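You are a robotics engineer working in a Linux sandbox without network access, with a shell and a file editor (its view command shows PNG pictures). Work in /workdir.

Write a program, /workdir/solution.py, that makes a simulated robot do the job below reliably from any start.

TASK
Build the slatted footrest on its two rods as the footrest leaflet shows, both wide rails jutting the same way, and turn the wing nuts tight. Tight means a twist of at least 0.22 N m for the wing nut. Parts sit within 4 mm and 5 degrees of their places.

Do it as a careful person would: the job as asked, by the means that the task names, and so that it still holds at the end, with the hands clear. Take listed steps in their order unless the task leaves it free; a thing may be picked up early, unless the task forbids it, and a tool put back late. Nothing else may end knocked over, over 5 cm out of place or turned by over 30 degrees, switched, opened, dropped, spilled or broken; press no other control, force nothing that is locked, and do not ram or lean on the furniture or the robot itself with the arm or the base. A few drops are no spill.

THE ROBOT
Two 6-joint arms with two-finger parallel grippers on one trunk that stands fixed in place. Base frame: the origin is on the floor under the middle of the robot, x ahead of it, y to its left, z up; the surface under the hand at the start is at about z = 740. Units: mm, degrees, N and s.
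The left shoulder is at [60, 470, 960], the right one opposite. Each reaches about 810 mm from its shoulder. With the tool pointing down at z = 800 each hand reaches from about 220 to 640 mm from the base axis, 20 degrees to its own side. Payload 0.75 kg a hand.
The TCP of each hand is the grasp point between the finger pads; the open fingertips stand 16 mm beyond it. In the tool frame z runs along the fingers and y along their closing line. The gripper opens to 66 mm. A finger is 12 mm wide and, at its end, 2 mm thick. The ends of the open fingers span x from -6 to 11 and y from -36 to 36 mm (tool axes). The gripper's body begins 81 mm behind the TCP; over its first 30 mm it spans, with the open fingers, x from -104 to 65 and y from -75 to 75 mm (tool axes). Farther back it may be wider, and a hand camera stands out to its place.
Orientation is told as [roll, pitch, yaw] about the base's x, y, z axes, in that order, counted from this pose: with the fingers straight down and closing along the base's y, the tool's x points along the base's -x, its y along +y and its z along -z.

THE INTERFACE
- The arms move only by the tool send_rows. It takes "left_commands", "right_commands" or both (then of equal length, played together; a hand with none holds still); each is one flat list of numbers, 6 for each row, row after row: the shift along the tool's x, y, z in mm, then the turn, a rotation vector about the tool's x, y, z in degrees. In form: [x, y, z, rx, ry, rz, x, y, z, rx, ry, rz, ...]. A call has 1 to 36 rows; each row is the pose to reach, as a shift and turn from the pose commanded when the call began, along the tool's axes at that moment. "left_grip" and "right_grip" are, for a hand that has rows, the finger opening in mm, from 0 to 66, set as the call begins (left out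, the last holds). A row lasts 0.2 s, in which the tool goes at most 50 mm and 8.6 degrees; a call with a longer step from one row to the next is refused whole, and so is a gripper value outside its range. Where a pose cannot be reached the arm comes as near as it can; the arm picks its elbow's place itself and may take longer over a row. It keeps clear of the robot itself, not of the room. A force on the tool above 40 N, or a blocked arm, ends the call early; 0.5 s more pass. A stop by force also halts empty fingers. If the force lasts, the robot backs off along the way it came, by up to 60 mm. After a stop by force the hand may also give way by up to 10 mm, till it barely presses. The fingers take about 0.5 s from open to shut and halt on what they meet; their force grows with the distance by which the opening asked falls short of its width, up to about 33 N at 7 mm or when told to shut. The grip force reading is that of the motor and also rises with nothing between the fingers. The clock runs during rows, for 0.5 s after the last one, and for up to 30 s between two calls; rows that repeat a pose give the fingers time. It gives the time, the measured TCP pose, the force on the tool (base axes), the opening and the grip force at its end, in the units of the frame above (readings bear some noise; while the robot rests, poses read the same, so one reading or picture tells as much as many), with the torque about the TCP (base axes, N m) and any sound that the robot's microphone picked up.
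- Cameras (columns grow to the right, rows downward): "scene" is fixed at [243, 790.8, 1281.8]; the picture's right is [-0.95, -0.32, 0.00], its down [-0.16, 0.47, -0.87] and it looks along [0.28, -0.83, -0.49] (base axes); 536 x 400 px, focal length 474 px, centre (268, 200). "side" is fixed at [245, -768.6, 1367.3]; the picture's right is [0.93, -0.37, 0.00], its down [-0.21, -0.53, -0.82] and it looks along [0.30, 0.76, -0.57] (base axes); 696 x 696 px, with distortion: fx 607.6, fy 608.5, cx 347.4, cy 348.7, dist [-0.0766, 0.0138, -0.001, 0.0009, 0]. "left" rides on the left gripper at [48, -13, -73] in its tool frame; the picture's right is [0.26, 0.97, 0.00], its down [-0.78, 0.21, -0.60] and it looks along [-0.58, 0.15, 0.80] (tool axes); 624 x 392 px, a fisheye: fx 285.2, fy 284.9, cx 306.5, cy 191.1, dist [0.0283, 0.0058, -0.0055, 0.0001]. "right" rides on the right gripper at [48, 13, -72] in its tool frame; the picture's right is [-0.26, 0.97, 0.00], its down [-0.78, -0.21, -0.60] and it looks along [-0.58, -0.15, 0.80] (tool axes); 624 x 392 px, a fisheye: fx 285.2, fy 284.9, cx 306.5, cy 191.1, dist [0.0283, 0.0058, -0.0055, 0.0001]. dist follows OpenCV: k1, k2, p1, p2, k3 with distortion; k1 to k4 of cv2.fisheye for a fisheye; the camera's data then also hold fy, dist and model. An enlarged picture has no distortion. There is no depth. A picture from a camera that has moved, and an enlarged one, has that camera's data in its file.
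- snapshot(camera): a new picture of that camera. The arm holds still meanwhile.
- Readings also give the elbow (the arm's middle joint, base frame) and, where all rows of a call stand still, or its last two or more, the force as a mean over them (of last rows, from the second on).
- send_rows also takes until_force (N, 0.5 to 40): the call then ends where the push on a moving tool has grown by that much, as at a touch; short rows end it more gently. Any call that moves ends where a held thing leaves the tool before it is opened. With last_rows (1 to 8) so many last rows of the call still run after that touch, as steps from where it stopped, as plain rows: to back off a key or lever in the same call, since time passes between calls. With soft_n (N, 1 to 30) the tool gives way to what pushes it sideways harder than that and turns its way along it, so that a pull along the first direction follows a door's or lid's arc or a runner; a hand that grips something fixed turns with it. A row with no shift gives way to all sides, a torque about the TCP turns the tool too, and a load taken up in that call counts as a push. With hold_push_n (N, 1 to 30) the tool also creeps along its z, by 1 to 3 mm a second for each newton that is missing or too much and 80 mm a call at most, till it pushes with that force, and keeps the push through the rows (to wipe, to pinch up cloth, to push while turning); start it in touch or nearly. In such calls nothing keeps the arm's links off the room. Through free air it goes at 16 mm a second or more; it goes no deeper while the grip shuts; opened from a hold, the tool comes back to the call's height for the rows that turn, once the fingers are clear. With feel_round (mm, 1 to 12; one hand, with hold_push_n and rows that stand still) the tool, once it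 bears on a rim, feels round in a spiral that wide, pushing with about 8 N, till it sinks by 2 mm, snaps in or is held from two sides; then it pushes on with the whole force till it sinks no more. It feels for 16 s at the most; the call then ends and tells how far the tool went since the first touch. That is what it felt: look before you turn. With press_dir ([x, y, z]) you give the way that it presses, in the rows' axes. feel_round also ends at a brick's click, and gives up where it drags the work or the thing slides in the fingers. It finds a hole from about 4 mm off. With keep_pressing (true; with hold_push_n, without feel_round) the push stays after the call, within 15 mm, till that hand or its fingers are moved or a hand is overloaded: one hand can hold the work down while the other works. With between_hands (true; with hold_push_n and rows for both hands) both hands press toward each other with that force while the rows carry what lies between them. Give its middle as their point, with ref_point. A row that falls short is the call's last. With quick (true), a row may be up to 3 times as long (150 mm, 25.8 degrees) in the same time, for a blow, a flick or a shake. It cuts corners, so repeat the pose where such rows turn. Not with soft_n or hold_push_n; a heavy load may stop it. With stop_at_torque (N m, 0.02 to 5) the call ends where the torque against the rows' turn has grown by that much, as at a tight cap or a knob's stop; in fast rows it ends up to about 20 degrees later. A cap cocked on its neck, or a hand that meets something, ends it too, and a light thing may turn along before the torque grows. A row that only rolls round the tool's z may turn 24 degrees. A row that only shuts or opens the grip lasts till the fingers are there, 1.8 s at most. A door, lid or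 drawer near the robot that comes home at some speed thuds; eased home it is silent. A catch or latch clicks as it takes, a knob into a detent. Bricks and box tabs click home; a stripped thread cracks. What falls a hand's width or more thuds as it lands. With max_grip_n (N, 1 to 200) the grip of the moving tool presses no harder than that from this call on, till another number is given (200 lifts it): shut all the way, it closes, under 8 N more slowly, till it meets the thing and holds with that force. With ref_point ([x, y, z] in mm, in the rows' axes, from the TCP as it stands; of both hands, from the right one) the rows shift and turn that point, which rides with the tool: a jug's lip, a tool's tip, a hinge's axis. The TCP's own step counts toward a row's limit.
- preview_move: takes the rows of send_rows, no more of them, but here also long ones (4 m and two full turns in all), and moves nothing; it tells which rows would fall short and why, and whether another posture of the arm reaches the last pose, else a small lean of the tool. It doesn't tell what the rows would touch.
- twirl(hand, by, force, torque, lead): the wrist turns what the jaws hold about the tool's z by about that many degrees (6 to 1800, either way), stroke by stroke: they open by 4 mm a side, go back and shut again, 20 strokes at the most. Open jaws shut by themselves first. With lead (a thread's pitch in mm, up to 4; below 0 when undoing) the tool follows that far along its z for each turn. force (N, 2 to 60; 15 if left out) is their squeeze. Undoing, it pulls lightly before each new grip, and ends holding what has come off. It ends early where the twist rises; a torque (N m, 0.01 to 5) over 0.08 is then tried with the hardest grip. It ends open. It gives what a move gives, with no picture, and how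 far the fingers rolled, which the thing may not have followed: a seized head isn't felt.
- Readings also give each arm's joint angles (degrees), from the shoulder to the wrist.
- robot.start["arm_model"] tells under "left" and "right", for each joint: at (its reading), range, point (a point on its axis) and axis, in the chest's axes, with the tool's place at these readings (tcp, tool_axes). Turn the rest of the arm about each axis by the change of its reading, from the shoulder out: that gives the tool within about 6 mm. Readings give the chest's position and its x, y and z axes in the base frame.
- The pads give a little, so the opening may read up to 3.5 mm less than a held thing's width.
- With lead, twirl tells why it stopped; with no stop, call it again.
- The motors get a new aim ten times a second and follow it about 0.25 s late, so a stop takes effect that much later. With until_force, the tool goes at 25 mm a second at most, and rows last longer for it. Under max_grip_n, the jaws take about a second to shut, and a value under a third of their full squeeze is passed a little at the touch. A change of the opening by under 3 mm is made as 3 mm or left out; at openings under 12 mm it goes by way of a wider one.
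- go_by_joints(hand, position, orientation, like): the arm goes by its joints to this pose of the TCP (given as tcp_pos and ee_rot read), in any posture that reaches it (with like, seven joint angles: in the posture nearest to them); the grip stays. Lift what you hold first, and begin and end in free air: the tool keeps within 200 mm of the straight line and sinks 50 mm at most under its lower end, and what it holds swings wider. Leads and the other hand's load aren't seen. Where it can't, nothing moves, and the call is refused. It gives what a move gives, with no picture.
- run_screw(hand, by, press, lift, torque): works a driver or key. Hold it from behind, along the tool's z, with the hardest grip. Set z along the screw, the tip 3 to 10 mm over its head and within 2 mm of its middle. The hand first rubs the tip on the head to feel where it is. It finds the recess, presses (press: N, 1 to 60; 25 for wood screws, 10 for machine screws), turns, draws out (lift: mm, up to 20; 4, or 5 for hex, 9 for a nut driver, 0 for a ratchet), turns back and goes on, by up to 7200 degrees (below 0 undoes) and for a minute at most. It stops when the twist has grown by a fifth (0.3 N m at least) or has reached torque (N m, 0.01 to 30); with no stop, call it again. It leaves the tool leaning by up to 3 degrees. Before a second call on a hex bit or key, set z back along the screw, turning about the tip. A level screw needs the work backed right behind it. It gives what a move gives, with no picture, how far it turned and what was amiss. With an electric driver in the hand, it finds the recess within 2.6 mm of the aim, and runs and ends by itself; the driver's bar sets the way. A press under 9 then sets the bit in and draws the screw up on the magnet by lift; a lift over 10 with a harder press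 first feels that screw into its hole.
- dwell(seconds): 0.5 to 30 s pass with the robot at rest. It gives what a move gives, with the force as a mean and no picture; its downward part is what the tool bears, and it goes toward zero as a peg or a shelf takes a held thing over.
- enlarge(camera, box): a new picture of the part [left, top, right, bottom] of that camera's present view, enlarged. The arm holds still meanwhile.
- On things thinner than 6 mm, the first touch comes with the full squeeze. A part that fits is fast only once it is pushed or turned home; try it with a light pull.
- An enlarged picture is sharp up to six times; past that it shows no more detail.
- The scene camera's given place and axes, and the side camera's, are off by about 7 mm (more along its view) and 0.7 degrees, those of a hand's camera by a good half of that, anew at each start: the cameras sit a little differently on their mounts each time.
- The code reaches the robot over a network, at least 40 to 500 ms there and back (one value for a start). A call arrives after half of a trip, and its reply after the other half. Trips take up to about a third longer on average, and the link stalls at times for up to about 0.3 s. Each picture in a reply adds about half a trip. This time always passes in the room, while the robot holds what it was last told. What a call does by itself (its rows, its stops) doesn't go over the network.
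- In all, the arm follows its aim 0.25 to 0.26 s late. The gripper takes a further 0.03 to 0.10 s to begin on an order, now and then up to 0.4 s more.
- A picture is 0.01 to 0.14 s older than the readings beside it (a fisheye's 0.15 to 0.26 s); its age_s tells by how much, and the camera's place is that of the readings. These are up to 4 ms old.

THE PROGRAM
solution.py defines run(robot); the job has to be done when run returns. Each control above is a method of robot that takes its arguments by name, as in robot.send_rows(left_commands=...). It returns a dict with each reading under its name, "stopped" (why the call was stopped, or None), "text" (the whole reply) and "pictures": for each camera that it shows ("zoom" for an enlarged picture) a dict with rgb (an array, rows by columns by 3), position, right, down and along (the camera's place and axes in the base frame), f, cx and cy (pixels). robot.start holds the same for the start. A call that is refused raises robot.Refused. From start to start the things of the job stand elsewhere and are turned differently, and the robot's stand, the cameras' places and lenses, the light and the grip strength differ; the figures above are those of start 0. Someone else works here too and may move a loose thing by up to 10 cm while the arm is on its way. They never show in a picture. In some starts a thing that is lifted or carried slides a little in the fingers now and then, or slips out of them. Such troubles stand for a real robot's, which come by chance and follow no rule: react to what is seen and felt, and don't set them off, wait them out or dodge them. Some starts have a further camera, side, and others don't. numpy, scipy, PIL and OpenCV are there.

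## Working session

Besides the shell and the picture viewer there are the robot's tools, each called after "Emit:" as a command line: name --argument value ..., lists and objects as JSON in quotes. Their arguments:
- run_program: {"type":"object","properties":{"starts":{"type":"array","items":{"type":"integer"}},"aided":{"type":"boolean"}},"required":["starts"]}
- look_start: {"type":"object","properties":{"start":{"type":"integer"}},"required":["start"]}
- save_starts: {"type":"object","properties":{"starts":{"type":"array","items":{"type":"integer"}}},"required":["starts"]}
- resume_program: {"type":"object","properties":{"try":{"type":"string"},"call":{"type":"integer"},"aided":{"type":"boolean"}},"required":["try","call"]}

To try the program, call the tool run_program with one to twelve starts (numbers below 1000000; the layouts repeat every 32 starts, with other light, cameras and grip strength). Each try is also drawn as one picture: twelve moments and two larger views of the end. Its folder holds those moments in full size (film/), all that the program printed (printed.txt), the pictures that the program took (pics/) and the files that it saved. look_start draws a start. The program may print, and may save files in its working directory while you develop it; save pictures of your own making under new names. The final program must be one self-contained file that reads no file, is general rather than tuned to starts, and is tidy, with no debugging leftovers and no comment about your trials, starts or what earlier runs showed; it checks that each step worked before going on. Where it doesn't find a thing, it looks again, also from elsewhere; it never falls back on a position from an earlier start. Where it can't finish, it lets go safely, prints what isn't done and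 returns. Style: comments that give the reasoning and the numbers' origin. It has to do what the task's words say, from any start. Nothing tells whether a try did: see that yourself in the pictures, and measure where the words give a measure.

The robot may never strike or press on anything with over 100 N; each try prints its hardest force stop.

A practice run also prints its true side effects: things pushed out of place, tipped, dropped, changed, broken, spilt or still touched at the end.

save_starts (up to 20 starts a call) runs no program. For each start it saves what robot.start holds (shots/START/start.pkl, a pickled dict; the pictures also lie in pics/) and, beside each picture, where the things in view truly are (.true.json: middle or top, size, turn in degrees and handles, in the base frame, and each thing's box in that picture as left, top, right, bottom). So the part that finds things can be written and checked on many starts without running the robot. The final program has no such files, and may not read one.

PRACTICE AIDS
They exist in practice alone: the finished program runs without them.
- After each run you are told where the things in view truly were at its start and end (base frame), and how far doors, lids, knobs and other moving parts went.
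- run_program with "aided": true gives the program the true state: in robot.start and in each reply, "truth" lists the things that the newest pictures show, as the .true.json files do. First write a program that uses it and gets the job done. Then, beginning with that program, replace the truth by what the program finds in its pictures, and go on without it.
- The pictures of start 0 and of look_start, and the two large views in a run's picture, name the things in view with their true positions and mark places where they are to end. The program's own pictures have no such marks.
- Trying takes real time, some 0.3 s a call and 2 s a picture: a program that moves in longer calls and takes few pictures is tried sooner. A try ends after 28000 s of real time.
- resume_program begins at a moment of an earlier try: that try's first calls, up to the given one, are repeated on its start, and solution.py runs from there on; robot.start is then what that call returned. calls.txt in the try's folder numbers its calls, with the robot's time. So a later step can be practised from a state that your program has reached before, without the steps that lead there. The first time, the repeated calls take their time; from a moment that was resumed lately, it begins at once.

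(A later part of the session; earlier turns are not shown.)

```bash
cd /workdir; cat src/i_thread.py
```

```text
# ---------------------------------------------------------------------------------------------------------------
# Putting parts on the rods
# ---------------------------------------------------------------------------------------------------------------
SIGHTING_HEIGHT = 30.0   # from here the hand's camera sees the rod below the part that it holds
ENTERED = 3.5            # a part that misses stops within 3 mm of the tip; one that enters goes 5 mm or more
NUT_DROP = 8.0           # a nut slips this far over the tip before its thread takes


class Stacker(Bench):
    def hole(self, arm):
        """The lower end of the load's hole next to the hand, in the hand's frame."""
        return self.loads[arm].at(self.loads[arm].hole_near(np.zeros(3)))

    def over_rod(self, arm, height):
        """The pose in which the load is upright, with its hole that high above the tip of the arm's own rod."""
        load, tip = self.loads[arm], self.rods[arm].p
        if load.shape.is_bar:
            yaw = self.base.yaw + 180 * (abs(wrap(load.carried(*arm.pose()).yaw - self.base.yaw)) > 90)
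        else:
            yaw = azimuth_of(tip - arm.shoulder) - facing(load.R.T)
        R = turn([0, 0, yaw]) @ load.R.T
        return tip + height * UP - R @ self.hole(arm), R

    def gap_to_rod(self, arm):
        """From the rod's tip to the load's hole."""
        p, R = arm.pose()
        return p + R @ self.hole(arm) - self.rods[arm].p

    def sight_rods(self, arms):
        """Finds the rods' tips from two places. The same cameras see the loads, so their errors drop out."""
        across = self.over_rod(arms[0], 0)[1][:, 1]
        fits = {arm: [] for arm in arms}
        step = 80 if len(arms) == 2 else 55   # far enough for the load to leave the tip in view
        for aside in (-step * np.sign(across[0]) * across, np.zeros(3)):
            poses = {arm: self.over_rod(arm, SIGHTING_HEIGHT) for arm in arms}
            self.move({arm: [(p + aside, R)] for arm, (p, R) in poses.items()}, speed=120, shake=6)
            for arm in arms:
                self.check_load(arm)
                view = self.look(arm, self.rods[arm].p - 20 * UP, 35)
                covers = self.loads[arm].carried(*view.tools[arm]).solids(1.0) + self.covers(self.rods[arm])
                fit = Fit(view, self.rods[arm], [4, 4, 3, 0, 0, 0], covers=covers)
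                log('rod', fit.support, fit.point - self.rods[arm].p, np.sqrt(np.diag(fit.spread))[:3], view, fit.part)
                fits[arm].append(fit)
        for arm in arms:
            if min(fit.support for fit in fits[arm]) < 0.45:
                raise Trouble(f"the {arm.side} rod is not where it was")
            # The rod's apparent width is a poor measure of its distance, so little is believed along each ray.
            rays = [unit(fit.point - fit.view.eye) for fit in fits[arm]]
            spreads = [fit.spread[:3, :3] + 0.02 * np.eye(3) + 25 * np.outer(ray, ray)
                       for fit, ray in zip(fits[arm], rays)]
            tip = weighted_mean([fit.point for fit in fits[arm]], spreads)
            log('tip', tip, tip - self.rods[arm].p, [tip - fit.point for fit in fits[arm]])
            self.rods[arm].p = tip
        if len(arms) == 2:
            # Along a bar the two cameras face each other and err opposite ways. Holes and rods are equally far
            # apart, so the mean is right for both, and the arms don't pull against each other.
            along = self.base.R[:, 0]
            misfit = (self.gap_to_rod(arms[0]) - self.gap_to_rod(arms[1])) @ along * along / 2
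            self.rods[arms[0]].p, self.rods[arms[1]].p = self.rods[arms[0]].p + misfit, self.rods[arms[1]].p - misfit

    def line_up(self, arms, waiting, tolerance):
        """Sets the holes just above the waiting arms' rods.

        Friction scatters each setting by 0.8 mm, so it is repeated, aiming off by the mean miss so far."""
        heights = np.array([4 if arm in waiting else -8 for arm in arms])
        misses, aim_off = [], np.zeros((len(arms), 3))
        for _ in range(8):
            poses = [self.over_rod(arm, height) for arm, height in zip(arms, heights)]
            self.move({arm: [(p + off, R)] for arm, (p, R), off in zip(arms, poses, aim_off)}, speed=60, shake=12)
            gaps = np.array([self.gap_to_rod(arm) for arm in arms])
            for arm, gap in zip(arms, gaps):   # the plunge follows an arc about the shoulder
                reach = self.rods[arm].p - arm.shoulder
                gap[:2] += max(0, gap[2]) * reach[2] * reach[:2] / (reach[:2] @ reach[:2])
            log('set', *gaps)
            if all(np.linalg.norm(gap[:2]) < tolerance for arm, gap in zip(arms, gaps) if arm in waiting):
                return
            misses.append(gaps - heights[:, None] * UP - aim_off)
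            aim_off = -np.sum(misses, 0) / (len(misses) + 1)

    def thread(self, arms):
        """Gets the rods into the load's holes. The chamfer of a rod catches a hole from 2 mm off."""
        for _ in range(4):
            self.sight_rods(arms)
            waiting = list(arms)
            for _ in range(2):
                self.line_up(arms, waiting, 0.7 if self.loads[arms[0]].shape is NUT else 1.2)
                self.plunge({arm: self.gap_to_rod(arm)[2] + 10 for arm in waiting})
                for arm in arms:
                    self.check_load(arm)
                log('plunged', [self.gap_to_rod(arm) for arm in arms])
                waiting = [arm for arm in arms if self.gap_to_rod(arm)[2] > -ENTERED]
                if not waiting:
                    return
                self.move({arm: [self.over_rod(arm, 8 if arm in waiting else -8)] for arm in arms}, speed=60)
            self.move({arm: [self.over_rod(arm, SIGHTING_HEIGHT)] for arm in arms}, speed=60)
        raise Trouble(f"the {self.loads[arms[0]].shape.name} did not go on")

    def top_of(self, arm):
        """The height of the stack on this arm's rod."""
        rod = self.rods[arm].p
        layers = [part for part in self.stack if np.linalg.norm((part.at(part.hole_near(rod)) - rod)[:2]) < 30]
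        return self.base.p[2] + LAYER * len(layers)

    def place_for(self, shape, arms):
        """The next part, where it comes to rest on these arms' rods."""
        tip = np.mean([self.rods[arm].p for arm in arms], 0)
        place = Part(shape, [*tip[:2], tip[2] - NUT_DROP if shape is NUT else self.top_of(arms[0])], self.base.yaw)
        place.p -= place.R @ shape.holes.mean(0)
        return place

    def slide_down(self, arms, place):
        """Takes the load down the rods until it rests or the hand nears a rod's tip, and lets go."""
        height = place.p[2] - self.rods[arms[0]].p[2] - 2
        obstacles = np.concatenate([rod.outline() for rod in self.rods.values()])
        while height < -12 and min(clearance(arm, [self.over_rod(arm, height)], place.shape.width, obstacles)
                                   for arm in arms) < 8:
            height += 4
        self.move({arm: [self.over_rod(arm, height)] for arm in arms}, speed=40)
        log('slid', height, place.p[2] - self.rods[arms[0]].p[2], [self.gap_to_rod(arm) for arm in arms])
        above = {arm: [self.over_rod(arm, 25)] for arm in arms}
        self.loads.clear()
        self.grip({arm: min(66, place.shape.width + 16) for arm in arms})
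        self.move(above, speed=100)

    def lift_of(self, place, arm):
        """How far above its place such a part sits on this arm's rod; None where none shows."""
        tip = self.rods[arm].p
        outward = azimuth_of(tip - arm.shoulder)
        self.travel(arm, (tip - 80 * heading(outward) + 55 * UP, stance(outward, 10)), 60)   # open, to hide nothing
        if place.shape is NUT:
            return None if self.sight_nut(arm, place.p - 3 * UP) is None else 0.0
        pivot = place.hole_near(tip) + LAYER * UP
        view = self.look(arm, (place.at(pivot) + tip) / 2, 65)
        fit = Fit(view, place, [2, 2, 3, 0, 0, 0.5], pivot, 55, self.covers())
        if fit.support < 0.72:   # a bar that hangs is askew, by up to the 6 degrees that its holes allow
            higher = [place.carried(lift * UP, np.eye(3)) for lift in np.arange(0, tip[2] - place.p[2] - 10, 5)]
            fit = max((Fit(view, part, [2, 2, 3, 3, 3, 0.5], pivot, 55, self.covers()) for part in higher),
                      key=lambda fit: fit.support)
        log('mounted', fit.support, fit.point - place.at(pivot), view, fit.part)
        return fit.point[2] - place.at(pivot)[2] if fit.support > 0.62 else None

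    def press_down(self, place, arm, start, end):
        """Pushes a part down its rod with the fingertips, from one height above its place to another."""
        if place.shape.is_bar:
            pose = end_grip_choices(place, place.hole_near(arm.shoulder))[0][1]
        else:
            outward = azimuth_of(place.p - arm.shoulder)
            pose = grip_pose(place.p - 15 * heading(outward), stance(outward, 26))
        self.travel(arm, raised(pose, LAYER + start + 20), 12)
        self.move({arm: [raised(pose, LAYER + end - 6)]}, speed=30)
        self.move({arm: [(pose[0] + (self.rods[arm].p[2] + 30 - pose[0][2]) * UP, pose[1])]})

    def settle(self, place, arms):
        """Tells whether such a part is on these rods, and sees to it that it is down in its place."""
        for _ in range(8):
            lifts = {arm: self.lift_of(place, arm) for arm in arms}
            if all(lift is None for lift in lifts.values()):
                return False
            if None not in lifts.values():
                high = max(lifts, key=lifts.get)
                if lifts[high] < 4:
                    return True
                # Askew, a bar wedges on the rods. Made level, it slides again.
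                self.press_down(place, high, lifts[high], max(0.0, min(lifts.values()) - 8))
        raise Trouble(f"the {place.shape.name} is on the rods but not down in its place")

    def sight_nut(self, arm, point):
        """The nut that stands on the rod near this point, or None. Its wings may point anywhere."""
        view = self.look(arm, point + 12 * UP, 40)
        fit = max((Fit(view, Part(NUT, point, yaw), [2.5, 2.5, 4, 0, 0, 6], 10 * UP) for yaw in range(0, 180, 10)),
                  key=lambda fit: fit.support)
        log('nut', fit.support, fit.part.p, fit.part.yaw, view, fit.part)
        return fit.part if fit.support > NUT.least_support else None

    def choose(self, parts, lean):
        """Of these parts the one to take next, and the arm that gets it best; None where there is no room at any."""
        slats = [Part(SLAT, self.base.at(RAIL.holes.mean(0) + layer * LAYER * UP), self.base.yaw) for layer in (2, 4)]
        best, best_score = None, np.inf
        for part in parts:
            costs = {arm: self.plan_grips([arm], part, lean)[1] for arm in self.arms}
            arm = min(costs, key=costs.get)
            score = costs[arm]
            if part.shape is SPACER and score < np.inf:   # it goes first where the slats, once on, would bar the way
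                score -= 4 * min(self.plan_grips([arm], part, lean, slats)[1] - score, 100)
            if score < best_score:
                best, best_score = (part, arm), score
        return best

    def fetch(self, shape, arms):
        """Gets a part of this kind into these hands, with the lean that they need at the rods."""
        # Leaning outward adds reach, and lets the camera look under the load. The nut's short hub allows least.
        lean = {SPACER: 30, NUT: 18}.get(shape, 22)
        tipped = self.choose([part for part in self.loose if part.shape is TIPPED.get(shape)], FULL_LEAN)
        if tipped:
            self.stand_up(*tipped)
        chosen = self.choose([part for part in self.loose if part.shape is shape], lean)
        if not chosen:
            raise Trouble(f"no {shape.name} was found where the fingers can get at it")
        part, giver = chosen
        poses, cost = self.plan_grips(arms, part, lean)
        if shape.is_bar:   # it has to lie as on the rods, and a wide rail to jut the same way as the base rail
            ready = cost < 25 and abs(wrap(part.yaw - self.base.yaw, 360 if shape is RAIL else 180)) < 10
        else:
            ready = cost < np.inf and lean_of(poses[arms[0]][1]) > lean - 7
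        if not ready:
            self.pick([giver], part, 6 if shape is NUT else lean)
            part = self.lay_down(giver, self.free_spot(giver, arms, lean))
            if giver not in arms:
                self.park(giver)
        self.pick(arms, part, lean)

    def put_on(self, place, arms):
        self.fetch(place.shape, arms)
        short = 80 * heading(0) * place.shape.is_bar   # where a bar is first sighted from
        self.carry({arm: (p - short, R) for arm in arms for p, R in [self.over_rod(arm, SIGHTING_HEIGHT)]})
        self.thread(arms)
        self.slide_down(arms, place)
        if not self.settle(place, arms):
            raise Trouble(f"the {place.shape.name} does not show on its rod")

    def let_go(self):
        """Frees and parks both hands. A load that is on the rods stays there; any other goes back where it lay."""
        self.loads = {arm: load for arm, load in self.loads.items() if arm.gap > 2}
        holding, empty = list(self.loads), [arm for arm in self.arms if arm not in self.loads]
        if empty:
            self.withdraw(empty)
        if not holding:
            return
        gaps = np.array([self.gap_to_rod(arm) for arm in holding])
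        at_rods = np.linalg.norm(gaps[:, :2], axis=1).min() < 20
        if not at_rods or gaps[:, 2].max() > -ENTERED:
            if at_rods:
                self.move({arm: [self.over_rod(arm, SIGHTING_HEIGHT)] for arm in holding}, speed=60)
            poses = {arm: self.holding(arm, self.origins[arm]) for arm in holding}
            self.carry({arm: raised(pose, HOVER) for arm, pose in poses.items()})
            self.move({arm: [raised(pose, -3)] for arm, pose in poses.items()}, speed=40)
        self.loads.clear()
        self.withdraw(holding)
```

```bash
cd /workdir; cat src/c_view.py src/d_parts.py
```

```text
# ---------------------------------------------------------------------------------------------------------------
# Convex solids, as rows [normal, offset] of the planes that bound them. They tell what hides what in a picture,
# and how near a hand comes to the things around it.
# ---------------------------------------------------------------------------------------------------------------
def solid(*planes):
    planes = np.array(planes, float)
    return planes / np.linalg.norm(planes[:, :3], axis=1, keepdims=True)


def block(low, high):
    return np.c_[np.r_[np.eye(3), -np.eye(3)], np.r_[high, np.negative(low)]]


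def drum(radius, bottom, top):
    sides = [[*heading(a), radius * np.cos(np.pi / 16)] for a in np.arange(16) * 22.5]
    return solid([0, 0, 1, top], [0, 0, -1, -bottom], *sides)


def moved(planes, p, R, swell=0.0):
    normals = planes[:, :3] @ R.T
    return np.c_[normals, planes[:, 3] + normals @ p + swell]


def distance(solids, points):
    """How far each point lies outside the nearest solid; a little too short near edges."""
    flat = np.r_[points.reshape(-1, 3).T, -np.ones((1, points.size // 3))]
    return np.min([(s @ flat).max(0) for s in solids], 0).reshape(points.shape[:-1])


def hidden(solids, eye, points):
    """Whether the line of sight enters a solid's last plane before it leaves the first, short of the point."""
    sights = (points - eye).reshape(-1, 3).T
    out = np.zeros(sights.shape[1], bool)
    for s in solids:
        rate = s[:, :3] @ sights + 1e-9
        crossing = (s[:, 3] - s[:, :3] @ eye)[:, None] / rate
        out |= np.where(rate < 0, crossing, 0).max(0) < np.where(rate < 0, 1, crossing).min(0, initial=1)
    return out.reshape(points.shape[:-1])


def finger_solids(gap):
    """In the tool's frame. A finger is a wedge: 10 by 2 mm at its tip, 58 by 27 mm at 50 mm behind the TCP."""
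    return [solid([0, -side, -0.08, -gap / 2 - 1.4], [0, side, 0.39, gap / 2 + 9], [1, 0, 0.3, 13], [-1, 0, 0.42, 9],
                  [0, 0, 1, 17], [0, 0, -1, 76], [1, 0, 0, 30], [-1, 0, 0, 35]) for side in (1, -1)]


# Behind the fingers: their slide, the camera, the motor, the wrist, and the housing opposite the camera.
HAND_SOLIDS = [block([-35, -75, -102], [30, 75, -76]), block([30, -27, -100], [66, 27, -70]),
               block([-38, -20, -135], [22, 20, -102]), block([-26, -26, -215], [24, 26, -135]),
               block([-115, -21, -142], [-60, 21, -93])]


# ---------------------------------------------------------------------------------------------------------------
# Pictures
# ---------------------------------------------------------------------------------------------------------------
class Lens:
    """The fisheye of a hand's camera, or the plain pinhole of an enlarged picture."""

    def __init__(self, picture):
        self.f = np.array([picture["f"], picture.get("fy", picture["f"])])
        self.centre = np.array([picture["cx"], picture["cy"]])
        self.size = np.array(picture["rgb"].shape[1::-1])
        self.bend = [*picture["dist"][::-1], 1] if picture.get("model") == "fisheye" else None

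    def pixels(self, rays):
        if self.bend is None:
            return self.centre + self.f * rays[..., :2] / np.maximum(rays[..., 2:], 1e-6)
        off = np.linalg.norm(rays[..., :2], axis=-1, keepdims=True) + 1e-9
        angle = np.arctan2(off, rays[..., 2:])
        return self.centre + self.f * rays[..., :2] * angle * np.polyval(self.bend, angle ** 2) / off

    def rays(self, pixels):
        """Only for the fisheye."""
        flat = (pixels - self.centre) / self.f
        angle = off = np.linalg.norm(flat, axis=-1, keepdims=True) + 1e-9
        for _ in range(8):
            angle = off / np.polyval(self.bend, angle ** 2)
        return np.c_[flat / off * np.sin(angle), np.cos(angle)]


class View:
    """A picture of a hand's camera, placed by the arm's joints and its calibration."""

    def __init__(self, arm, picture, other):
        self.arm, self.rgb, self.lens = arm, picture["rgb"], Lens(picture)
        self.q = arm.joints_of(picture)
        self.hands = [(arm, self.q, arm.gap), (other, other.q, other.gap)]
        self.locate()

    def locate(self):
        self.eye, self.axes = (a[0] for a in self.arm.cameras(self.q))
        self.tools = {arm: arm.pose(q) for arm, q, _ in self.hands}
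        self.fingers = [moved(s, *self.tools[arm], 1.0) for arm, _, gap in self.hands for s in finger_solids(gap)]
        self.fingers += [moved(s, *self.tools[self.hands[1][0]], 3.0) for s in HAND_SOLIDS]

    def pixels(self, points):
        return self.lens.pixels((points - self.eye) @ self.axes)

    def sees(self, points):
        uv = self.pixels(points)
        lit = unit(points - self.eye) @ self.axes[:, 2] > 0.5   # the fisheye is black beyond 60 degrees
        return lit & ((uv > 2) & (uv < self.lens.size - 3)).all(-1) & ~hidden(self.fingers, self.eye, points)

    def colours(self, points, blur=0.0):
        """The picture's colours at a two-dimensional array of points; blur is in pixels."""
        uv = self.pixels(points).clip(0, self.lens.size - 1)
        low = (np.array([uv[..., 0].min(), uv[..., 1].min()]) - 3 * blur).clip(0).astype(int)
        high = (np.array([uv[..., 0].max(), uv[..., 1].max()]) + 3 * blur).astype(int) + 2
        image = self.rgb[low[1]:high[1], low[0]:high[0]].astype(np.float32)
        if blur > 0.3:
            image = cv2.GaussianBlur(image, (0, 0), blur)
        return cv2.remap(image, (uv - low).astype(np.float32), None, cv2.INTER_LINEAR, borderMode=cv2.BORDER_REPLICATE)


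# ---------------------------------------------------------------------------------------------------------------
# Calibration. The read joint angles are off by constant amounts and each camera sits askew on its mount. Both show
# when the same specks of the table are seen from many postures: only with the right corrections do the rays meet.
# ---------------------------------------------------------------------------------------------------------------
# Expected sizes: six joint offsets (degrees), the camera's shift (mm) and its turn (degrees) for each arm, and for
# both arms together the stand's height (mm) and tilt (degrees).
ARM_ERRORS, STAND_ERRORS = [1.5, 0.7, 0.7, 3, 3, 3, 4, 4, 4, 0.5, 0.5, 0.5], [5, 0.4, 0.4]


def matched_features(views):
    """The sightings of all specks and printed marks that show in at least three pictures."""
    sift = cv2.SIFT_create(1500, contrastThreshold=0.006, enable_precise_upscale=True)
    rays, marks = [], []
    for view in views:
        keys, words = sift.detectAndCompute(cv2.cvtColor(view.rgb, cv2.COLOR_RGB2GRAY), None)
        ray = view.lens.rays(np.array([k.pt for k in keys]))
        keep = (np.array([k.size for k in keys]) < 10) & view.sees(view.eye + 200 * ray @ view.axes.T)
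        rays.append(ray[keep])
        marks.append(np.sqrt(words[keep] / words[keep].sum(1, keepdims=True)))
    first = np.cumsum([0] + [len(r) for r in rays])
    links = []
    for i, j in itertools.combinations(range(len(views)), 2):
        unlike = 1 - marks[i] @ marks[j].T
        a, b = np.arange(len(unlike)), unlike.argmin(1)
        best, mutual = unlike[a, b], unlike.argmin(0)[b] == a
        unlike[a, b] = 1
        a = a[mutual & (best < 0.75 ** 2 * unlike.min(1))]
        if len(a) >= 12:
            flat = [r[:, :2] / r[:, 2:] for r in (rays[i][a], rays[j][b[a]])]
            fitting = cv2.findEssentialMat(*flat, np.eye(3), cv2.RANSAC, 0.999, 0.004)[1]
            if fitting is not None and fitting.sum() >= 12:
                links.append(np.c_[first[i] + a, first[j] + b[a]][fitting.ravel() > 0])
    links = np.concatenate(links)
    graph = sparse.coo_matrix((np.ones(len(links)), links.T), (first[-1], first[-1]))
    feature = sparse.csgraph.connected_components(graph, directed=False)[1]
    view_of = np.repeat(np.arange(len(views)), np.diff(first))
    sightings = np.bincount(feature)
    in_views = np.bincount(np.unique(np.c_[feature, view_of], axis=0)[:, 0])
    keep = ((sightings >= 3) & (sightings == in_views))[feature]
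    return (view_of[keep], np.unique(feature[keep], return_inverse=True)[1], np.concatenate(rays)[keep],
            np.full(keep.sum(), np.nan))


def calibrate(views, arms, sightings, tolerances):
    """Sets the arms' errors so that the rays meet. Returns the places of the features that are sure.

    sightings: for each ray its view, its feature, its direction, and the feature's height (NaN where unknown).
    Rays that miss by more than the tolerance (mrad) are weighed down, more strictly at each step."""
    view_of, feature, rays, heights = sightings
    per_feature = sparse.csr_matrix((np.ones(len(rays)), (feature, np.arange(len(rays)))))
    level = per_feature @ np.nan_to_num(heights) / np.bincount(feature)
    on_level = (level > 0) / 0.3   # known heights hold to about 0.3 mm
    mine = [np.array([view.arm is arm for view in views]) for arm in arms]
    joints = np.array([view.q for view in views])
    trust, reach = np.ones(len(rays)), np.full(len(rays), 400.0)
    sizes = np.array([*ARM_ERRORS, *ARM_ERRORS, *STAND_ERRORS])
    noise = 0.001   # radians: a quarter of a pixel

    def errors_of(x):
        return np.r_[(x * sizes)[:12], (x * sizes)[24:]], (x * sizes)[12:]

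    def meet(x):
        eyes, axes = np.zeros((len(views), 3)), np.zeros((len(views), 3, 3))
        for arm, own, errors in zip(arms, mine, errors_of(x)):
            eyes[own], axes[own] = arm.cameras(joints[own], errors)
        eyes, ways = eyes[view_of], np.einsum("nij,nj->ni", axes[view_of], rays)
        A = (np.eye(3) - ways[:, :, None] * ways[:, None]) * (trust / reach / noise)[:, None, None] ** 2
        N = (per_feature @ A.reshape(-1, 9)).reshape(-1, 3, 3) + 1e-9 * np.eye(3)
        b = per_feature @ np.einsum("nij,nj->ni", A, eyes)
        sharpness = np.linalg.det(N)
        N[:, 2, 2] += on_level ** 2
        b[:, 2] += on_level ** 2 * level
        points = np.linalg.solve(N, b[..., None])[..., 0]
        return points, points[feature] - eyes, ways, sharpness

    def misses(x):
        points, sight, ways, _ = meet(x)
        return np.r_[((unit(sight) - ways) * trust[:, None] / noise).ravel(), on_level * (points[:, 2] - level), x]

    x = np.r_[arms[0].errors[:12], arms[1].errors] / sizes
    for tolerance in tolerances:
        for _ in range(3):
            points, sight, ways, sharpness = meet(x)
            miss = np.linalg.norm(unit(sight) - ways, axis=1)
            reach[:] = np.linalg.norm(sight, axis=1).clip(100, None)
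            trust[:] = 1 / np.hypot(1, miss / noise / tolerance)
        x = least_squares(misses, x, max_nfev=3).x
    for arm, errors in zip(arms, errors_of(x)):
        arm.errors = errors
    for view in views:
        view.locate()
    return points[(per_feature @ (miss < 3 * noise) >= 4) & (sharpness > 1)]


# ---------------------------------------------------------------------------------------------------------------
# The parts, measured in pictures (mm). Each has its origin in the middle of its underside, a rod in its tip.
# ---------------------------------------------------------------------------------------------------------------
LAYER = 20.0         # thickness of rails, slats and spacers
ROD_PITCH = 220.0    # between the rods, and between a bar's holes
ROD_LENGTH = 135.0   # above the base rail


class Shape:
    """The edges that a part shows and the solids that it fills."""

    def __init__(self, name, width, solids, rings=(), flanks=(), lines=(), holes=((0, 0, 0),), least_support=0.6,
                 twist=0.0, period=0):
        """rings: (x, y, z, radius); flanks: upright cylinders (radius, bottom, top); lines: (from, to).

        width is taken where the jaws hold the part. least_support is the share of its edges that must show in a
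        picture for the part to count as seen. twist is how far (degrees) a fit may turn it about the upright;
        where a first guess tells nothing of that turn, period is the range to search."""
        self.name, self.width, self.solids, self.flanks = name, width, solids, flanks
        self.holes, self.least_support, self.twist, self.period = np.array(holes, float), least_support, twist, period
        self.is_bar, self.kind = len(holes) == 2, self
        points, ways = [], []
        for *middle, radius in rings:
            for angle in np.linspace(0, 360, int(16 + 2.5 * radius), endpoint=False):
                points.append(middle + radius * heading(angle))
                ways.append(heading(angle + 90))
        for a, b in np.array(lines, float):
            length = np.linalg.norm(b - a)
            count = int(np.sqrt(5 * length))
            points += list(a + (b - a) * (np.arange(count)[:, None] + 0.5) / count)
            ways += [(b - a) / length] * count
        self.points, self.ways = np.array(points), np.array(ways)

    def edges(self, eye):
        """Points on the edges and the edges' directions there, as seen from an eye in the part's frame."""
        points, ways = [self.points], [self.ways]
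        for radius, bottom, top in self.flanks:
            spread = np.degrees(np.arccos(min(1.0, radius / np.hypot(*eye[:2]))))
            heights = np.linspace(bottom + 1, top - 1, int(np.sqrt(8 * (top - bottom))))[:, None] * UP
            for side in (1, -1):
                points.append(radius * heading(azimuth_of(eye) + side * spread) + heights)
                ways.append(np.tile(UP, (len(heights), 1)))
        return np.concatenate(points), np.concatenate(ways)


def loop(corners):
    return list(zip(corners, corners[1:] + corners[:1]))


def bar_shape(name, width):
    """A bar 300 mm long along x, with its holes 19 mm from its +y side."""
    corners = [(150, width / 2), (-150, width / 2), (-150, -width / 2), (150, -width / 2)]
    lines = [edge for z in (0, LAYER) for edge in loop([(*c, z) for c in corners])]
    lines += [((*c, 0), (*c, LAYER)) for c in corners]
    holes = [(x, width / 2 - 19, 0) for x in (-ROD_PITCH / 2, ROD_PITCH / 2)]
    return Shape(name, width, [block([-150, -width / 2, 0], [150, width / 2, LAYER])],
                 rings=[(x, y, LAYER, 5) for x, y, _ in holes], lines=lines, holes=holes, least_support=0.65, twist=1.5)


def nut_shape():
    """A flange, a hub and two flat wings along x."""
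    wing = [(7.5, 3), (13, 5), (19.7, 13.8), (19.7, 20.7), (16.7, 23.7), (12, 22.8), (7, 13.5)]
    lines = [edge for side in (1, -1) for y in (1.9, -1.9) for edge in loop([(side * x, y, z) for x, z in wing])[:-1]]
    wings = [solid([0, 1, 0, 1.9], [0, -1, 0, 1.9], *[[side * (z1 - z0), 0, x0 - x1, x0 * z1 - x1 * z0]
                                                      for (x0, z0), (x1, z1) in loop(wing)]) for side in (1, -1)]
    return Shape("wing nut", 16, [drum(12, 0, 2), drum(8, 2, 13), *wings], flanks=[(8, 2, 13)], lines=lines,
                 rings=[(0, 0, 0, 12), (0, 0, 2, 12), (0, 0, 13, 8), (0, 0, 13, 4.25)],
                 least_support=0.58, twist=6.0, period=180)


SPACER = Shape("spacer", 36, [drum(18, 0, LAYER)], flanks=[(18, 0, LAYER)],
               rings=[(0, 0, 0, 18), (0, 0, LAYER, 18), (0, 0, LAYER, 5)])
SLAT, RAIL, NUT = bar_shape("slat", 38), bar_shape("wide rail", 58), nut_shape()
KIT = {RAIL: 2, SLAT: 2, SPACER: 6, NUT: 2}   # what the leaflet shows, the base rail included
ROD = Shape("rod", 8, [drum(3.5, -ROD_LENGTH, 0)], rings=[(0, 0, 0, 3)], flanks=[(3.7, -22, -1), (4, -60, -22)])


class Part:
    def __init__(self, shape, p, yaw=0.0):
        self.shape, self.p, self.R = shape, np.array(p, float), turn([0, 0, yaw])

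    @property
    def yaw(self):
        return azimuth_of(self.R[:, 0])

    def at(self, points):
        return self.p + np.asarray(points) @ self.R.T

    def hole_near(self, point):
        """The lower end of the hole that is nearest to the point, in the part's frame."""
        return self.shape.holes[np.linalg.norm(self.at(self.shape.holes) - point, axis=1).argmin()]

    def carried(self, p, R):
        """The part, known in a hand's frame, where it is when that hand has this pose."""
        part = copy.copy(self)
        part.p, part.R = p + R @ self.p, R @ self.R
        return part

    def seen_from(self, p, R):
        """The part in the frame of a hand that has this pose."""
        return self.carried(-R.T @ p, R.T)

    def solids(self, swell=0.0):
        return [moved(s, self.p, self.R, swell) for s in self.shape.solids]

    def outline(self):
        """Points that stand for the part as an obstacle."""
        if self.shape is ROD:
            return self.at([4 * heading(a) - z * UP for a in (0, 90, 180, 270) for z in np.linspace(0, ROD_LENGTH, 14)])
        return self.at(self.shape.points)


class Tipped(Shape):
    """A small part that has fallen on its side, its top toward -x. The origin is on the table under the grip."""

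    def __init__(self, kind, tilt, held_at, width, period):
        """tilt is its axis's angle from upright; the jaws take it across that axis, held_at mm from the underside."""
        self.body = Part(kind, [0, 0, 0], 90)
        self.body.R = turn([0, -tilt, 0]) @ self.body.R
        self.body.p = -self.body.at(held_at * UP) * (1, 1, 0) - self.body.outline()[:, 2].min() * UP
        super().__init__("tipped " + kind.name, width, self.body.solids(), least_support=kind.least_support,
                         twist=6.0, period=period)
        self.kind, self.points = kind, self.body.outline()

    def edges(self, eye):
        points, ways = self.kind.edges((eye - self.body.p) @ self.body.R)
        return self.body.at(points), ways @ self.body.R.T


# A tipped nut rests on its flange's rim and both wings, and is taken by the wings' ends.
TIPPED = {SPACER: Tipped(SPACER, 90, LAYER / 2, 36, 180), NUT: Tipped(NUT, 115, 17, 39.4, 360)}
```

```bash
cd /workdir; cat src/e_fit.py src/e_fit2.py src/f_plan.py
```

```text
# ---------------------------------------------------------------------------------------------------------------
# Fitting a part's edges to a picture
# ---------------------------------------------------------------------------------------------------------------
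def edge_marks(view, part, reach, covers, near):
    """Looks across each visible edge of the part for changes of colour within reach (mm).

    Gives the edge points, the directions looked along, the changes' offsets and weights, and the step in mm."""
    points, ways = part.shape.edges((view.eye - part.p) @ part.R)
    points, ways = part.at(points), ways @ part.R.T
    across = np.cross(unit(points - view.eye), ways)
    keep = (np.linalg.norm(across, axis=1) > 0.3) & view.sees(points) & near(points)
    keep[keep] = ~hidden(part.solids(-0.3) + covers, view.eye, points[keep])
    if keep.sum() < 12:
        return None
    points, ways, across = points[keep], ways[keep], unit(across[keep])
    pixel = np.median(np.linalg.norm(points - view.eye, axis=1)) / view.lens.f[0]
    step = max(0.8 * pixel, reach / 16)
    offsets = np.arange(-int(reach / step) - 3, int(reach / step) + 4) * step
    line = points[:, None] + offsets[:, None] * across[:, None]
    # Averaging along the edge evens out grain, specks and the teeth of a thread.
    strip = np.concatenate([line + shift * ways[:, None] for shift in (-0.45, 0, 0.45)])
    shades = np.log(view.colours(strip, 0.8 * step / pixel).reshape(3, *line.shape).mean(0) + 15)
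    change = np.linalg.norm(shades[:, 2:] - shades[:, :-2], axis=2)
    before, here, after = change[:, :-2], change[:, 1:-1], change[:, 2:]
    peak = (here > before) & (here >= after)
    places = offsets[2:-2] + step * peak * (after - before) / (2 * np.maximum(2 * here - before - after, 1e-9))
    return points, across, places, peak * here ** 2 / (here ** 2 + 0.06 ** 2), step


def backing(places, weights, offsets, width):
    """For each edge point, how well a change of colour bears out an edge at the given offset (0 to 1)."""
    return (weights * np.exp(-0.5 * ((places - offsets[..., None]) / width) ** 2)).max(-1)


class Fit:
    """A part as it best fits one picture, starting from a guess.

    slack is how far off the guess may be: three shifts (mm) and three turns (degrees) about the pivot, a point
    in the part's frame. Only edges within the radius of the pivot are used; covers are solids that may hide them."""

    def __init__(self, view, guess, slack, pivot=(0, 0, 0), radius=200.0, covers=()):
        self.part, self.pivot, self.support = copy.copy(guess), np.array(pivot, float), 0.0
        self.view, slack = view, np.maximum(slack, 1e-3)
        self.spread, moved_by, widest = np.diag(slack ** 2), np.zeros(6), slack[:3].max()
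        for stage, reach in enumerate((1.5 * widest + 2, 2.5, 1.2)):
            centre = self.point
            marks = edge_marks(view, self.part, reach, list(covers),
                               lambda points: np.linalg.norm(points - centre, axis=1) < radius)
            if marks is None:
                self.support = 0.0
                return
            points, across, places, weights, step = marks
            J = np.c_[across, np.radians(np.cross(points - centre, across))]
            x = np.r_[self.best_shift(marks, slack[:3]), 0, 0, 0] if stage == 0 else np.zeros(6)
            for width in step * np.array([2.5, 2, 1.5, 1.5, 1.2, 1.2]) + 0.08:
                pull = weights * np.exp(-0.5 * ((places - (J @ x)[:, None]) / width) ** 2)
                pull /= pull.sum(1, keepdims=True) + 0.3   # the 0.3 stands for: no edge shows here
                # Neighbouring edge points err alike, so about five of them count as one measurement.
                H = J.T @ (J * pull.sum(1, keepdims=True)) / (5 * width ** 2) + np.diag(slack ** -2)
                x = np.linalg.solve(H, J.T @ (pull * places).sum(1) / (5 * width ** 2) - moved_by / slack ** 2)
            moved_by += x
            self.part.R = turn(x[3:]) @ self.part.R
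            self.part.p = centre + x[:3] - self.part.R @ self.pivot
            self.spread, self.support = np.linalg.inv(H), backing(places, weights, J @ x, width + 0.1).mean()

    @property
    def point(self):
        return self.part.at(self.pivot)

    def best_shift(self, marks, slack):
        """Tries a grid of shifts across the line of sight, each made the cheapest way that the slack allows."""
        _, across, places, weights, step = marks
        sight = unit(self.point - self.view.eye)
        plane = np.linalg.svd(sight[None])[2][1:]
        cheapest = (plane * slack ** 2).T @ np.linalg.inv((plane * slack ** 2) @ plane.T)
        count = places.shape[1] // 2
        offsets = np.arange(-count, count + 1) * step
        shifts = np.array(list(itertools.product(offsets, offsets))) @ cheapest.T
        stretch = np.linalg.norm(shifts / slack, axis=1)
        shifts, stretch = shifts[stretch < 1.5], stretch[stretch < 1.5]
        table = backing(places, weights, offsets[:, None], 1.2 * step)
        index = (np.rint(shifts @ across.T / step).astype(int) + count).clip(0, 2 * count)
        return shifts[(table[index, np.arange(len(across))].mean(1) - 0.03 * stretch ** 2).argmax()]


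# ---------------------------------------------------------------------------------------------------------------
# Finding the parts on the table
# ---------------------------------------------------------------------------------------------------------------
class TopView:
    """The pictures merged into one of a level plane, from above. Colours are relative to the table's."""
    CELL = 1.5   # mm

    def __init__(self, views, height, covers=()):
        xs, ys = (np.arange(low, high, self.CELL) for low, high in WORK_AREA.T)
        self.grid = np.dstack([*np.meshgrid(xs, ys, indexing="ij"), np.full((len(xs), len(ys)), height)])
        total, weights = np.zeros(self.grid.shape), np.zeros(self.grid.shape[:2])
        for view in views:
            seen = view.sees(self.grid[::3, ::3]) & ~hidden(covers, view.eye, self.grid[::3, ::3])
            seen = seen.repeat(3, 0).repeat(3, 1)[:len(xs), :len(ys)]
            far = np.linalg.norm(self.grid - view.eye, axis=2)
            weight = ndimage.minimum_filter(seen, 7) * (view.eye[2] - height) ** 2 / (far / 17) ** 8
            if weight.any():
                shades = np.log(view.colours(self.grid) + 8)
                table = np.median(shades[weight > 0.02 * weight.max()], 0)
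                total += (shades - table) * weight[..., None]
                weights += weight
        self.seen = weights > 0
        shades = total / np.where(self.seen, weights, 1)[..., None]
        red, green, blue = np.moveaxis(shades, 2, 0)
        self.light, self.red, self.blue = shades.mean(2), red - green, blue - red

    def mean(self, image, outer, inner=0.0):
        """The image's mean over a ring round each cell."""
        steps = np.arange(-int(outer / self.CELL), int(outer / self.CELL) + 1) * self.CELL
        radius = np.hypot(*np.meshgrid(steps, steps))
        ring = (radius >= inner) & (radius <= outer)
        return cv2.filter2D(image.astype(float), -1, ring / ring.sum(), borderType=cv2.BORDER_REPLICATE)

    def at(self, image, points):
        return ndimage.map_coordinates(image, ((points - self.grid[0, 0])[:, :2] / self.CELL).T, order=1)

    def peaks(self, image, least, apart):
        """The image's peaks as points on the table, the highest first."""
        top = (image == ndimage.maximum_filter(image, int(2 * apart / self.CELL))) & (image > least)
        top &= self.mean(self.seen, 12) > 0.99
        points = self.grid[top][np.argsort(-image[top])] * (1, 1, 0) + TABLE * UP
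        return [p for i, p in enumerate(points) if (np.linalg.norm(points[:i] - p, axis=1) > apart).all()]


def hole_contrast(top):
    return top.mean(top.light, 10, 6.5) - top.mean(top.light, 3)


def spacer_guesses(top):
    """Dark brown discs, best centred on a darker hole."""
    brown = (top.red > 0.12) & (top.light < -0.1)
    score = top.mean(brown, 15, 7) + hole_contrast(top).clip(0, 0.8) - top.mean(top.red > 0.17, 36, 28)
    return [Part(SPACER, p) for p in top.peaks(score, 0.5, 16)[:14]]


def nut_guesses(top, taken):
    """Bright metal takes on any colour, so a nut is looked for as a small patch of fine contrast on the free table."""
    fine = np.sqrt(top.mean((top.light - top.mean(top.light, 4)) ** 2, 12).clip(0, None))
    steps = np.dstack(np.mgrid[-24:25, -24:25])
    lines = [(abs(steps @ heading(angle)[:2]) < 0.6) & (np.hypot(*steps.T) < 24) for angle in range(0, 180, 15)]
    edges = np.max([cv2.morphologyEx(fine, cv2.MORPH_OPEN, line.astype(np.uint8)) for line in lines], 0)
    plain = top.mean((abs(top.red) < 0.07) & (abs(top.blue) < 0.12) & top.seen, 36, 24) > 0.5
    return [Part(NUT, p) for p in top.peaks((fine - edges) * plain, 0.015, 16) if distance(taken, p + UP) > 10][:6]


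def bar_guesses(top):
    """Pairs of dark holes a rod pitch apart. Pale wood can wash out to the table's colour, so colour isn't asked."""
    holes = top.peaks(hole_contrast(top) * (top.mean(top.light, 14, 8) > -0.4), 0.35, 12)[:16]
    guesses = []
    for a, b in itertools.combinations(holes, 2):
        if abs(np.linalg.norm(b - a) - ROD_PITCH) < 6:
            yaw = azimuth_of(b - a)
            guesses.append(Part(SLAT, (a + b) / 2, yaw))
            guesses += [Part(RAIL, (a + b) / 2 + 10 * heading(yaw + flip - 90), yaw + flip) for flip in (0, 180)]
    return guesses


def base_guesses(top):
    """Beech-coloured oblongs of the wide rail's size, each way round."""
    beech = top.mean((top.red > 0.15) & (top.light > -0.4), 4) > 0.5
    labels, count = ndimage.label(beech)
    guesses = []
    for label in range(1, count + 1):
        middle, sides, angle = cv2.minAreaRect(top.grid[labels == label][:, :2].astype(np.float32))
        if abs(max(sides) - 300) < 25 and abs(min(sides) - RAIL.width) < 20:
            guesses += [Part(RAIL, [*middle, TABLE], angle + 90 * (sides[0] < sides[1]) + flip) for flip in (0, 180)]
    return guesses


def rods_on(base):
    return [Part(ROD, base.at(hole + (LAYER + ROD_LENGTH) * UP)) for hole in RAIL.holes]


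def weighted_mean(values, spreads):
    weights = np.linalg.inv(spreads)
    return np.linalg.solve(weights.sum(0), np.einsum("nij,nj->i", weights, values))


def locate(guess, views, slack, covers=()):
    """Fits a resting part in the nearest pictures that show it. Returns the part and its edges' support (0 to 1)."""
    outline = guess.outline()
    views = [view for view in views if (view.sees(outline) & ~hidden(covers, view.eye, outline)).mean() > 0.3]
    views.sort(key=lambda view: np.linalg.norm(view.eye - guess.p))
    slack = np.array([slack, slack, 2.5, 0, 0, guess.shape.twist])
    if guess.shape.period:
        middle = guess.shape.points[:, 0].mean()
        turned = [Part(guess.shape, guess.p - middle * heading(yaw), yaw) for yaw in range(0, guess.shape.period, 15)]
        guess = max(turned, key=lambda part: sum(Fit(view, part, slack, covers=covers).support for view in views[:3]))
    fits = sorted((Fit(view, guess, slack, covers=covers) for view in views[:10]), key=lambda fit: -fit.support)
    if not fits or fits[0].support == 0:
        return guess, 0.0
    fits = [fit for fit in fits if fit.support > 0.8 * fits[0].support]
    *shift, yaw = weighted_mean([[*fit.part.p - guess.p, wrap(fit.part.yaw - guess.yaw)] for fit in fits],
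                                [fit.spread[np.ix_([0, 1, 2, 5], [0, 1, 2, 5])] + 0.1 * np.eye(4) for fit in fits])
    part = Part(guess.shape, guess.p + shift, guess.yaw + yaw)
    # Chance edges lie elsewhere in each picture, so the support counts at the one agreed place.
    supports = sorted(Fit(view, part, [0.4, 0.4, 0.4, 0, 0, 0.2], covers=covers).support for view in views[:6])
    return part, np.mean(supports[len(supports) // 2:])


def find_base(views):
    """The base rail and its rods, the left one first."""
    best, best_support = None, 0.55   # a pair of true rods scores about 0.8, chance edges under 0.45
    for guess in base_guesses(TopView(views, TABLE + LAYER)):
        base = locate(guess, views, 5)[0]
        rods, supports = zip(*(locate(rod, views, 4) for rod in rods_on(base)))
        if np.mean(supports) > best_support:
            best, best_support = (base, sorted(rods, key=lambda rod: -rod.p[1])), np.mean(supports)
    return best


def confirmed(guesses, views, known, may_be_tipped):
    """The parts that bear out the guesses. Where fits overlap or outnumber the kit, the better ones count."""
    covers = [s for part in known for s in part.solids()]
    fits = [locate(guess, views, 5, covers) for guess in guesses]
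    # From a guess that is 5 mm off a fit may end halfway, so doubtful ones get a second start from there.
    fits += [locate(Part(part.shape, [*part.p[:2], TABLE], part.yaw), views, 5, covers)
             for part, support in fits if 0.45 < support < 0.7]
    if may_be_tipped:
        fits += [locate(Part(TIPPED[guess.shape], guess.p), views, 8, covers)
                 for guess, (_, support) in zip(guesses, fits) if guess.shape in TIPPED and support < 0.75]
    parts = []
    for part, support in sorted(fits, key=lambda fit: -fit[1]):
        middle, kind = part.outline().mean(0), part.shape.kind
        if (support > kind.least_support and within(middle, WORK_AREA) and distance(covers, middle) > 5
                and sum(other.shape.kind is kind for other in known + parts) < KIT[kind]):
            parts.append(part)
            covers += part.solids()
    return parts


def find_loose(views, stack, may_be_tipped):
    """The parts that lie on the table beside those of the stack."""
    height = max(part.p[2] for part in stack) + LAYER - TABLE
    bulk = [moved(block([-150, -29, 0], [150, 29, height]), stack[0].p, stack[0].R)]
    top = TopView(views, TABLE + LAYER, bulk)
    wooden = confirmed(spacer_guesses(top) + bar_guesses(top), views, stack, may_be_tipped)
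    guesses = nut_guesses(TopView(views, TABLE + 12, bulk), bulk + [s for part in wooden for s in part.solids()])
    return wooden + confirmed(guesses, views, stack + wooden, may_be_tipped)


def with_landmarks(sightings, views, parts):
    """Adds the parts' holes and the rods' tips. They cover the work area, and their heights are known."""
    rows = list(zip(*sightings))
    feature = sightings[1].max() + 1
    for part in parts:
        covers = [s for other in parts if other is not part for s in other.solids()]
        height = TABLE + (LAYER + ROD_LENGTH if part.shape is ROD else LAYER if part.shape is not NUT else 12)
        for hole in part.shape.holes:
            pivot = hole + (height - TABLE) * UP * (part.shape is not ROD)
            fits = [(number, Fit(view, part, [3, 3, 2, 0, 0, 0.5], pivot, 50, covers))
                    for number, view in enumerate(views) if view.sees(part.at([pivot]))[0]]
            seen = [(number, feature, unit(fit.point - fit.view.eye) @ fit.view.axes, height)
                    for number, fit in fits if fit.support > part.shape.least_support]
            if len(seen) >= 3:
                rows, feature = rows + seen, feature + 1
    return [np.array(column) for column in zip(*rows)]


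# ---------------------------------------------------------------------------------------------------------------
# Finding room for the hand
# ---------------------------------------------------------------------------------------------------------------
WRIST_REACH = 596.0   # shoulder to wrist; the arm is straight at 606, and hard to steer close to that
PAD = np.array([0.0, 0.0, 9.0])   # where the pads take hold, in the tool's frame; the roll axis runs through it
NUT_GRIP_HEIGHT = 5.0             # of the fingertips above a nut's underside: clear of its flange
NUT_AHEAD = 3.5                   # the pads' middle is behind the roll axis, and the last plunge swings back too
STAND = np.array([[170, y, z] for y in range(-600, 601, 20) for z in (750, 780, 810, 840)])   # the robot's own front


def raised(pose, height):
    return pose[0] + height * UP, pose[1]


def alike(pose, other):
    """Within 15 mm and 10 degrees."""
    return np.linalg.norm(pose[0] - other[0]) < 15 and np.trace(pose[1].T @ other[1]) > 1 + 2 * np.cos(np.radians(10))


def facing(R):
    """The azimuth toward which a hand leans: the one that stance() was given."""
    return azimuth_of(-R[:, 0])


def lean_of(R):
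    return np.degrees(np.arccos(-R[2, 2]))


def overreach(arm, p, R):
    return np.linalg.norm(p - arm.hand_length * R[:, 2] - arm.shoulder) - WRIST_REACH


def clearance(arm, poses, gap, obstacles, load=()):
    """The least distance from the hand, its load (solids in the tool's frame) and its forearm to the points."""
    solids, least = [*finger_solids(gap), *HAND_SOLIDS, *load], 100.0
    for p, R in poses:
        near = obstacles[np.linalg.norm(obstacles - p, axis=1) < 380]
        if len(near):
            wrist = p - arm.hand_length * R[:, 2]
            back = unit(arm.shoulder + 80 * UP - wrist)
            beside = near - wrist - ((near - wrist) @ back).clip(0, 250)[:, None] * back
            least = min(least, distance(solids, (near - p) @ R).min(), np.linalg.norm(beside, axis=1).min() - 30)
    return least


def between(poses, step):
    """Poses along the straight lines through the given ones, at most step mm and step / 3 degrees apart."""
    out = []
    for (p0, R0), (p1, R1) in zip(poses, poses[1:]):
        w = turn_of(R1 @ R0.T)
        count = int(max(np.linalg.norm(p1 - p0), 3 * np.linalg.norm(w)) / step) + 1
        out += [(p0 + s * (p1 - p0), turn(s * w) @ R0) for s in np.arange(1, count + 1) / count]
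    return out


def grip_pose(point, R, depth=2.5):
    """The tool's pose with the pads beside an upright line through the point and the tips depth mm above it."""
    lowest_tip = min((R @ (np.array([x, y, 17.0]) - PAD))[2] for x in (-2, 8) for y in (-18, 18))
    return point + (depth - lowest_tip) * UP - R @ PAD, R


def best_grip(arm, choices, gap, obstacles, rise=50.0):
    """Of (cost, pose) choices, the cheapest within reach that leaves room on the way down; tight room costs too."""
    best, best_cost = None, np.inf
    for cost, (p, R) in sorted(choices, key=lambda choice: choice[0]):
        if cost >= best_cost:
            break
        if max(overreach(arm, p + z * UP, R) for z in (0, rise)) < 0:
            room = clearance(arm, [(p + z * UP, R) for z in (0, rise / 2, rise)], gap, obstacles)
            cost += 5 * max(0.0, 12 - room)
            if room > -3 and cost < best_cost:   # the solids are drawn generously, and the soft arm yields to a graze
                q = arm.solve(p, R, arm.at)
                cost += max(0.0, 20 - q[4])   # a straight wrist loses a degree of freedom
                cost += 10 * max(0.0, 2.5 - abs(arm.limits - q[:, None]).min())   # a joint at its end falls short
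                if arm.allows(q) and cost < best_cost:
                    best, best_cost = (p, R), cost
    return best, best_cost


def grip_choices(arm, part, lean):
    """Ways to take a part that lies on the table, the nearer to the wanted lean the cheaper."""
    outward = azimuth_of(part.p - arm.shoulder)
    # To be stood up, a tipped part needs the whole lean and a square grip, a nut from the side of its wings.
    if part.shape is TIPPED[NUT]:
        return [(2 * (lean - slope) + flip,
                 grip_pose(part.p + NUT_AHEAD * heading(part.yaw + flip), stance(part.yaw + flip, slope), 3))
                for flip in (0, 180) for slope in range(lean, -31, -12)]
    if part.shape is TIPPED[SPACER]:
        return [(2 * (lean - slope + abs(swing) + abs(tilt)),
                 grip_pose(part.p, stance(part.yaw + flip + swing, slope) @ turn([tilt, 0, 0]), 8 - abs(tilt) / 4))
                for flip in (0, 180) for slope in range(lean, -31, -12)
                for swing in (0, 18, -18) for tilt in (0, 16, -16)]
    if part.shape is SPACER:   # aimed almost at the table, since a descent ends some millimetres high
        return [(abs(swing) / 4 + abs(slope - lean) / 2 + 2 * abs(tilt),
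                 grip_pose(part.p, stance(outward + swing, slope) @ turn([tilt, 0, 0]), 0.5 - abs(tilt) / 6))
                for swing in range(-90, 91, 4) for slope in range(9, 43, 3) for tilt in (0, 6, -6, 12, -12)]
    along = outward + wrap(part.yaw - outward, 180)
    if part.shape is NUT:   # by the hub, the wings between the fingers, the tips just above the flange
        return [(abs(swing) / 2 + abs(slope - lean) + abs(along + flip - outward) / 10,
                 grip_pose(part.p + NUT_AHEAD * heading(along + flip + swing), stance(along + flip + swing, slope),
                           NUT_GRIP_HEIGHT))
                for flip in (0, 180, -180) for swing in range(-20, 21, 5) for slope in range(lean, 31, 4)
                if abs(along + flip + swing - outward) < 150]
    return [(back + abs(slope - lean), grip_pose(part.p - back * heading(along), stance(along, slope)))
            for back in range(0, 61, 5) for slope in range(10, 39, 4)]


def end_grip_choices(bar, hole):
    """For two hands: each holds the bar 22 mm outside its hole and leans inward, so its camera sees hole and rod."""
    inward = -np.sign(hole[0]) * bar.R[:, 0]
    return [(30 - slope, grip_pose(bar.at([hole[0], 0, 0]) - 22 * inward, stance(azimuth_of(inward), slope)))
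            for slope in (26, 30)]
```

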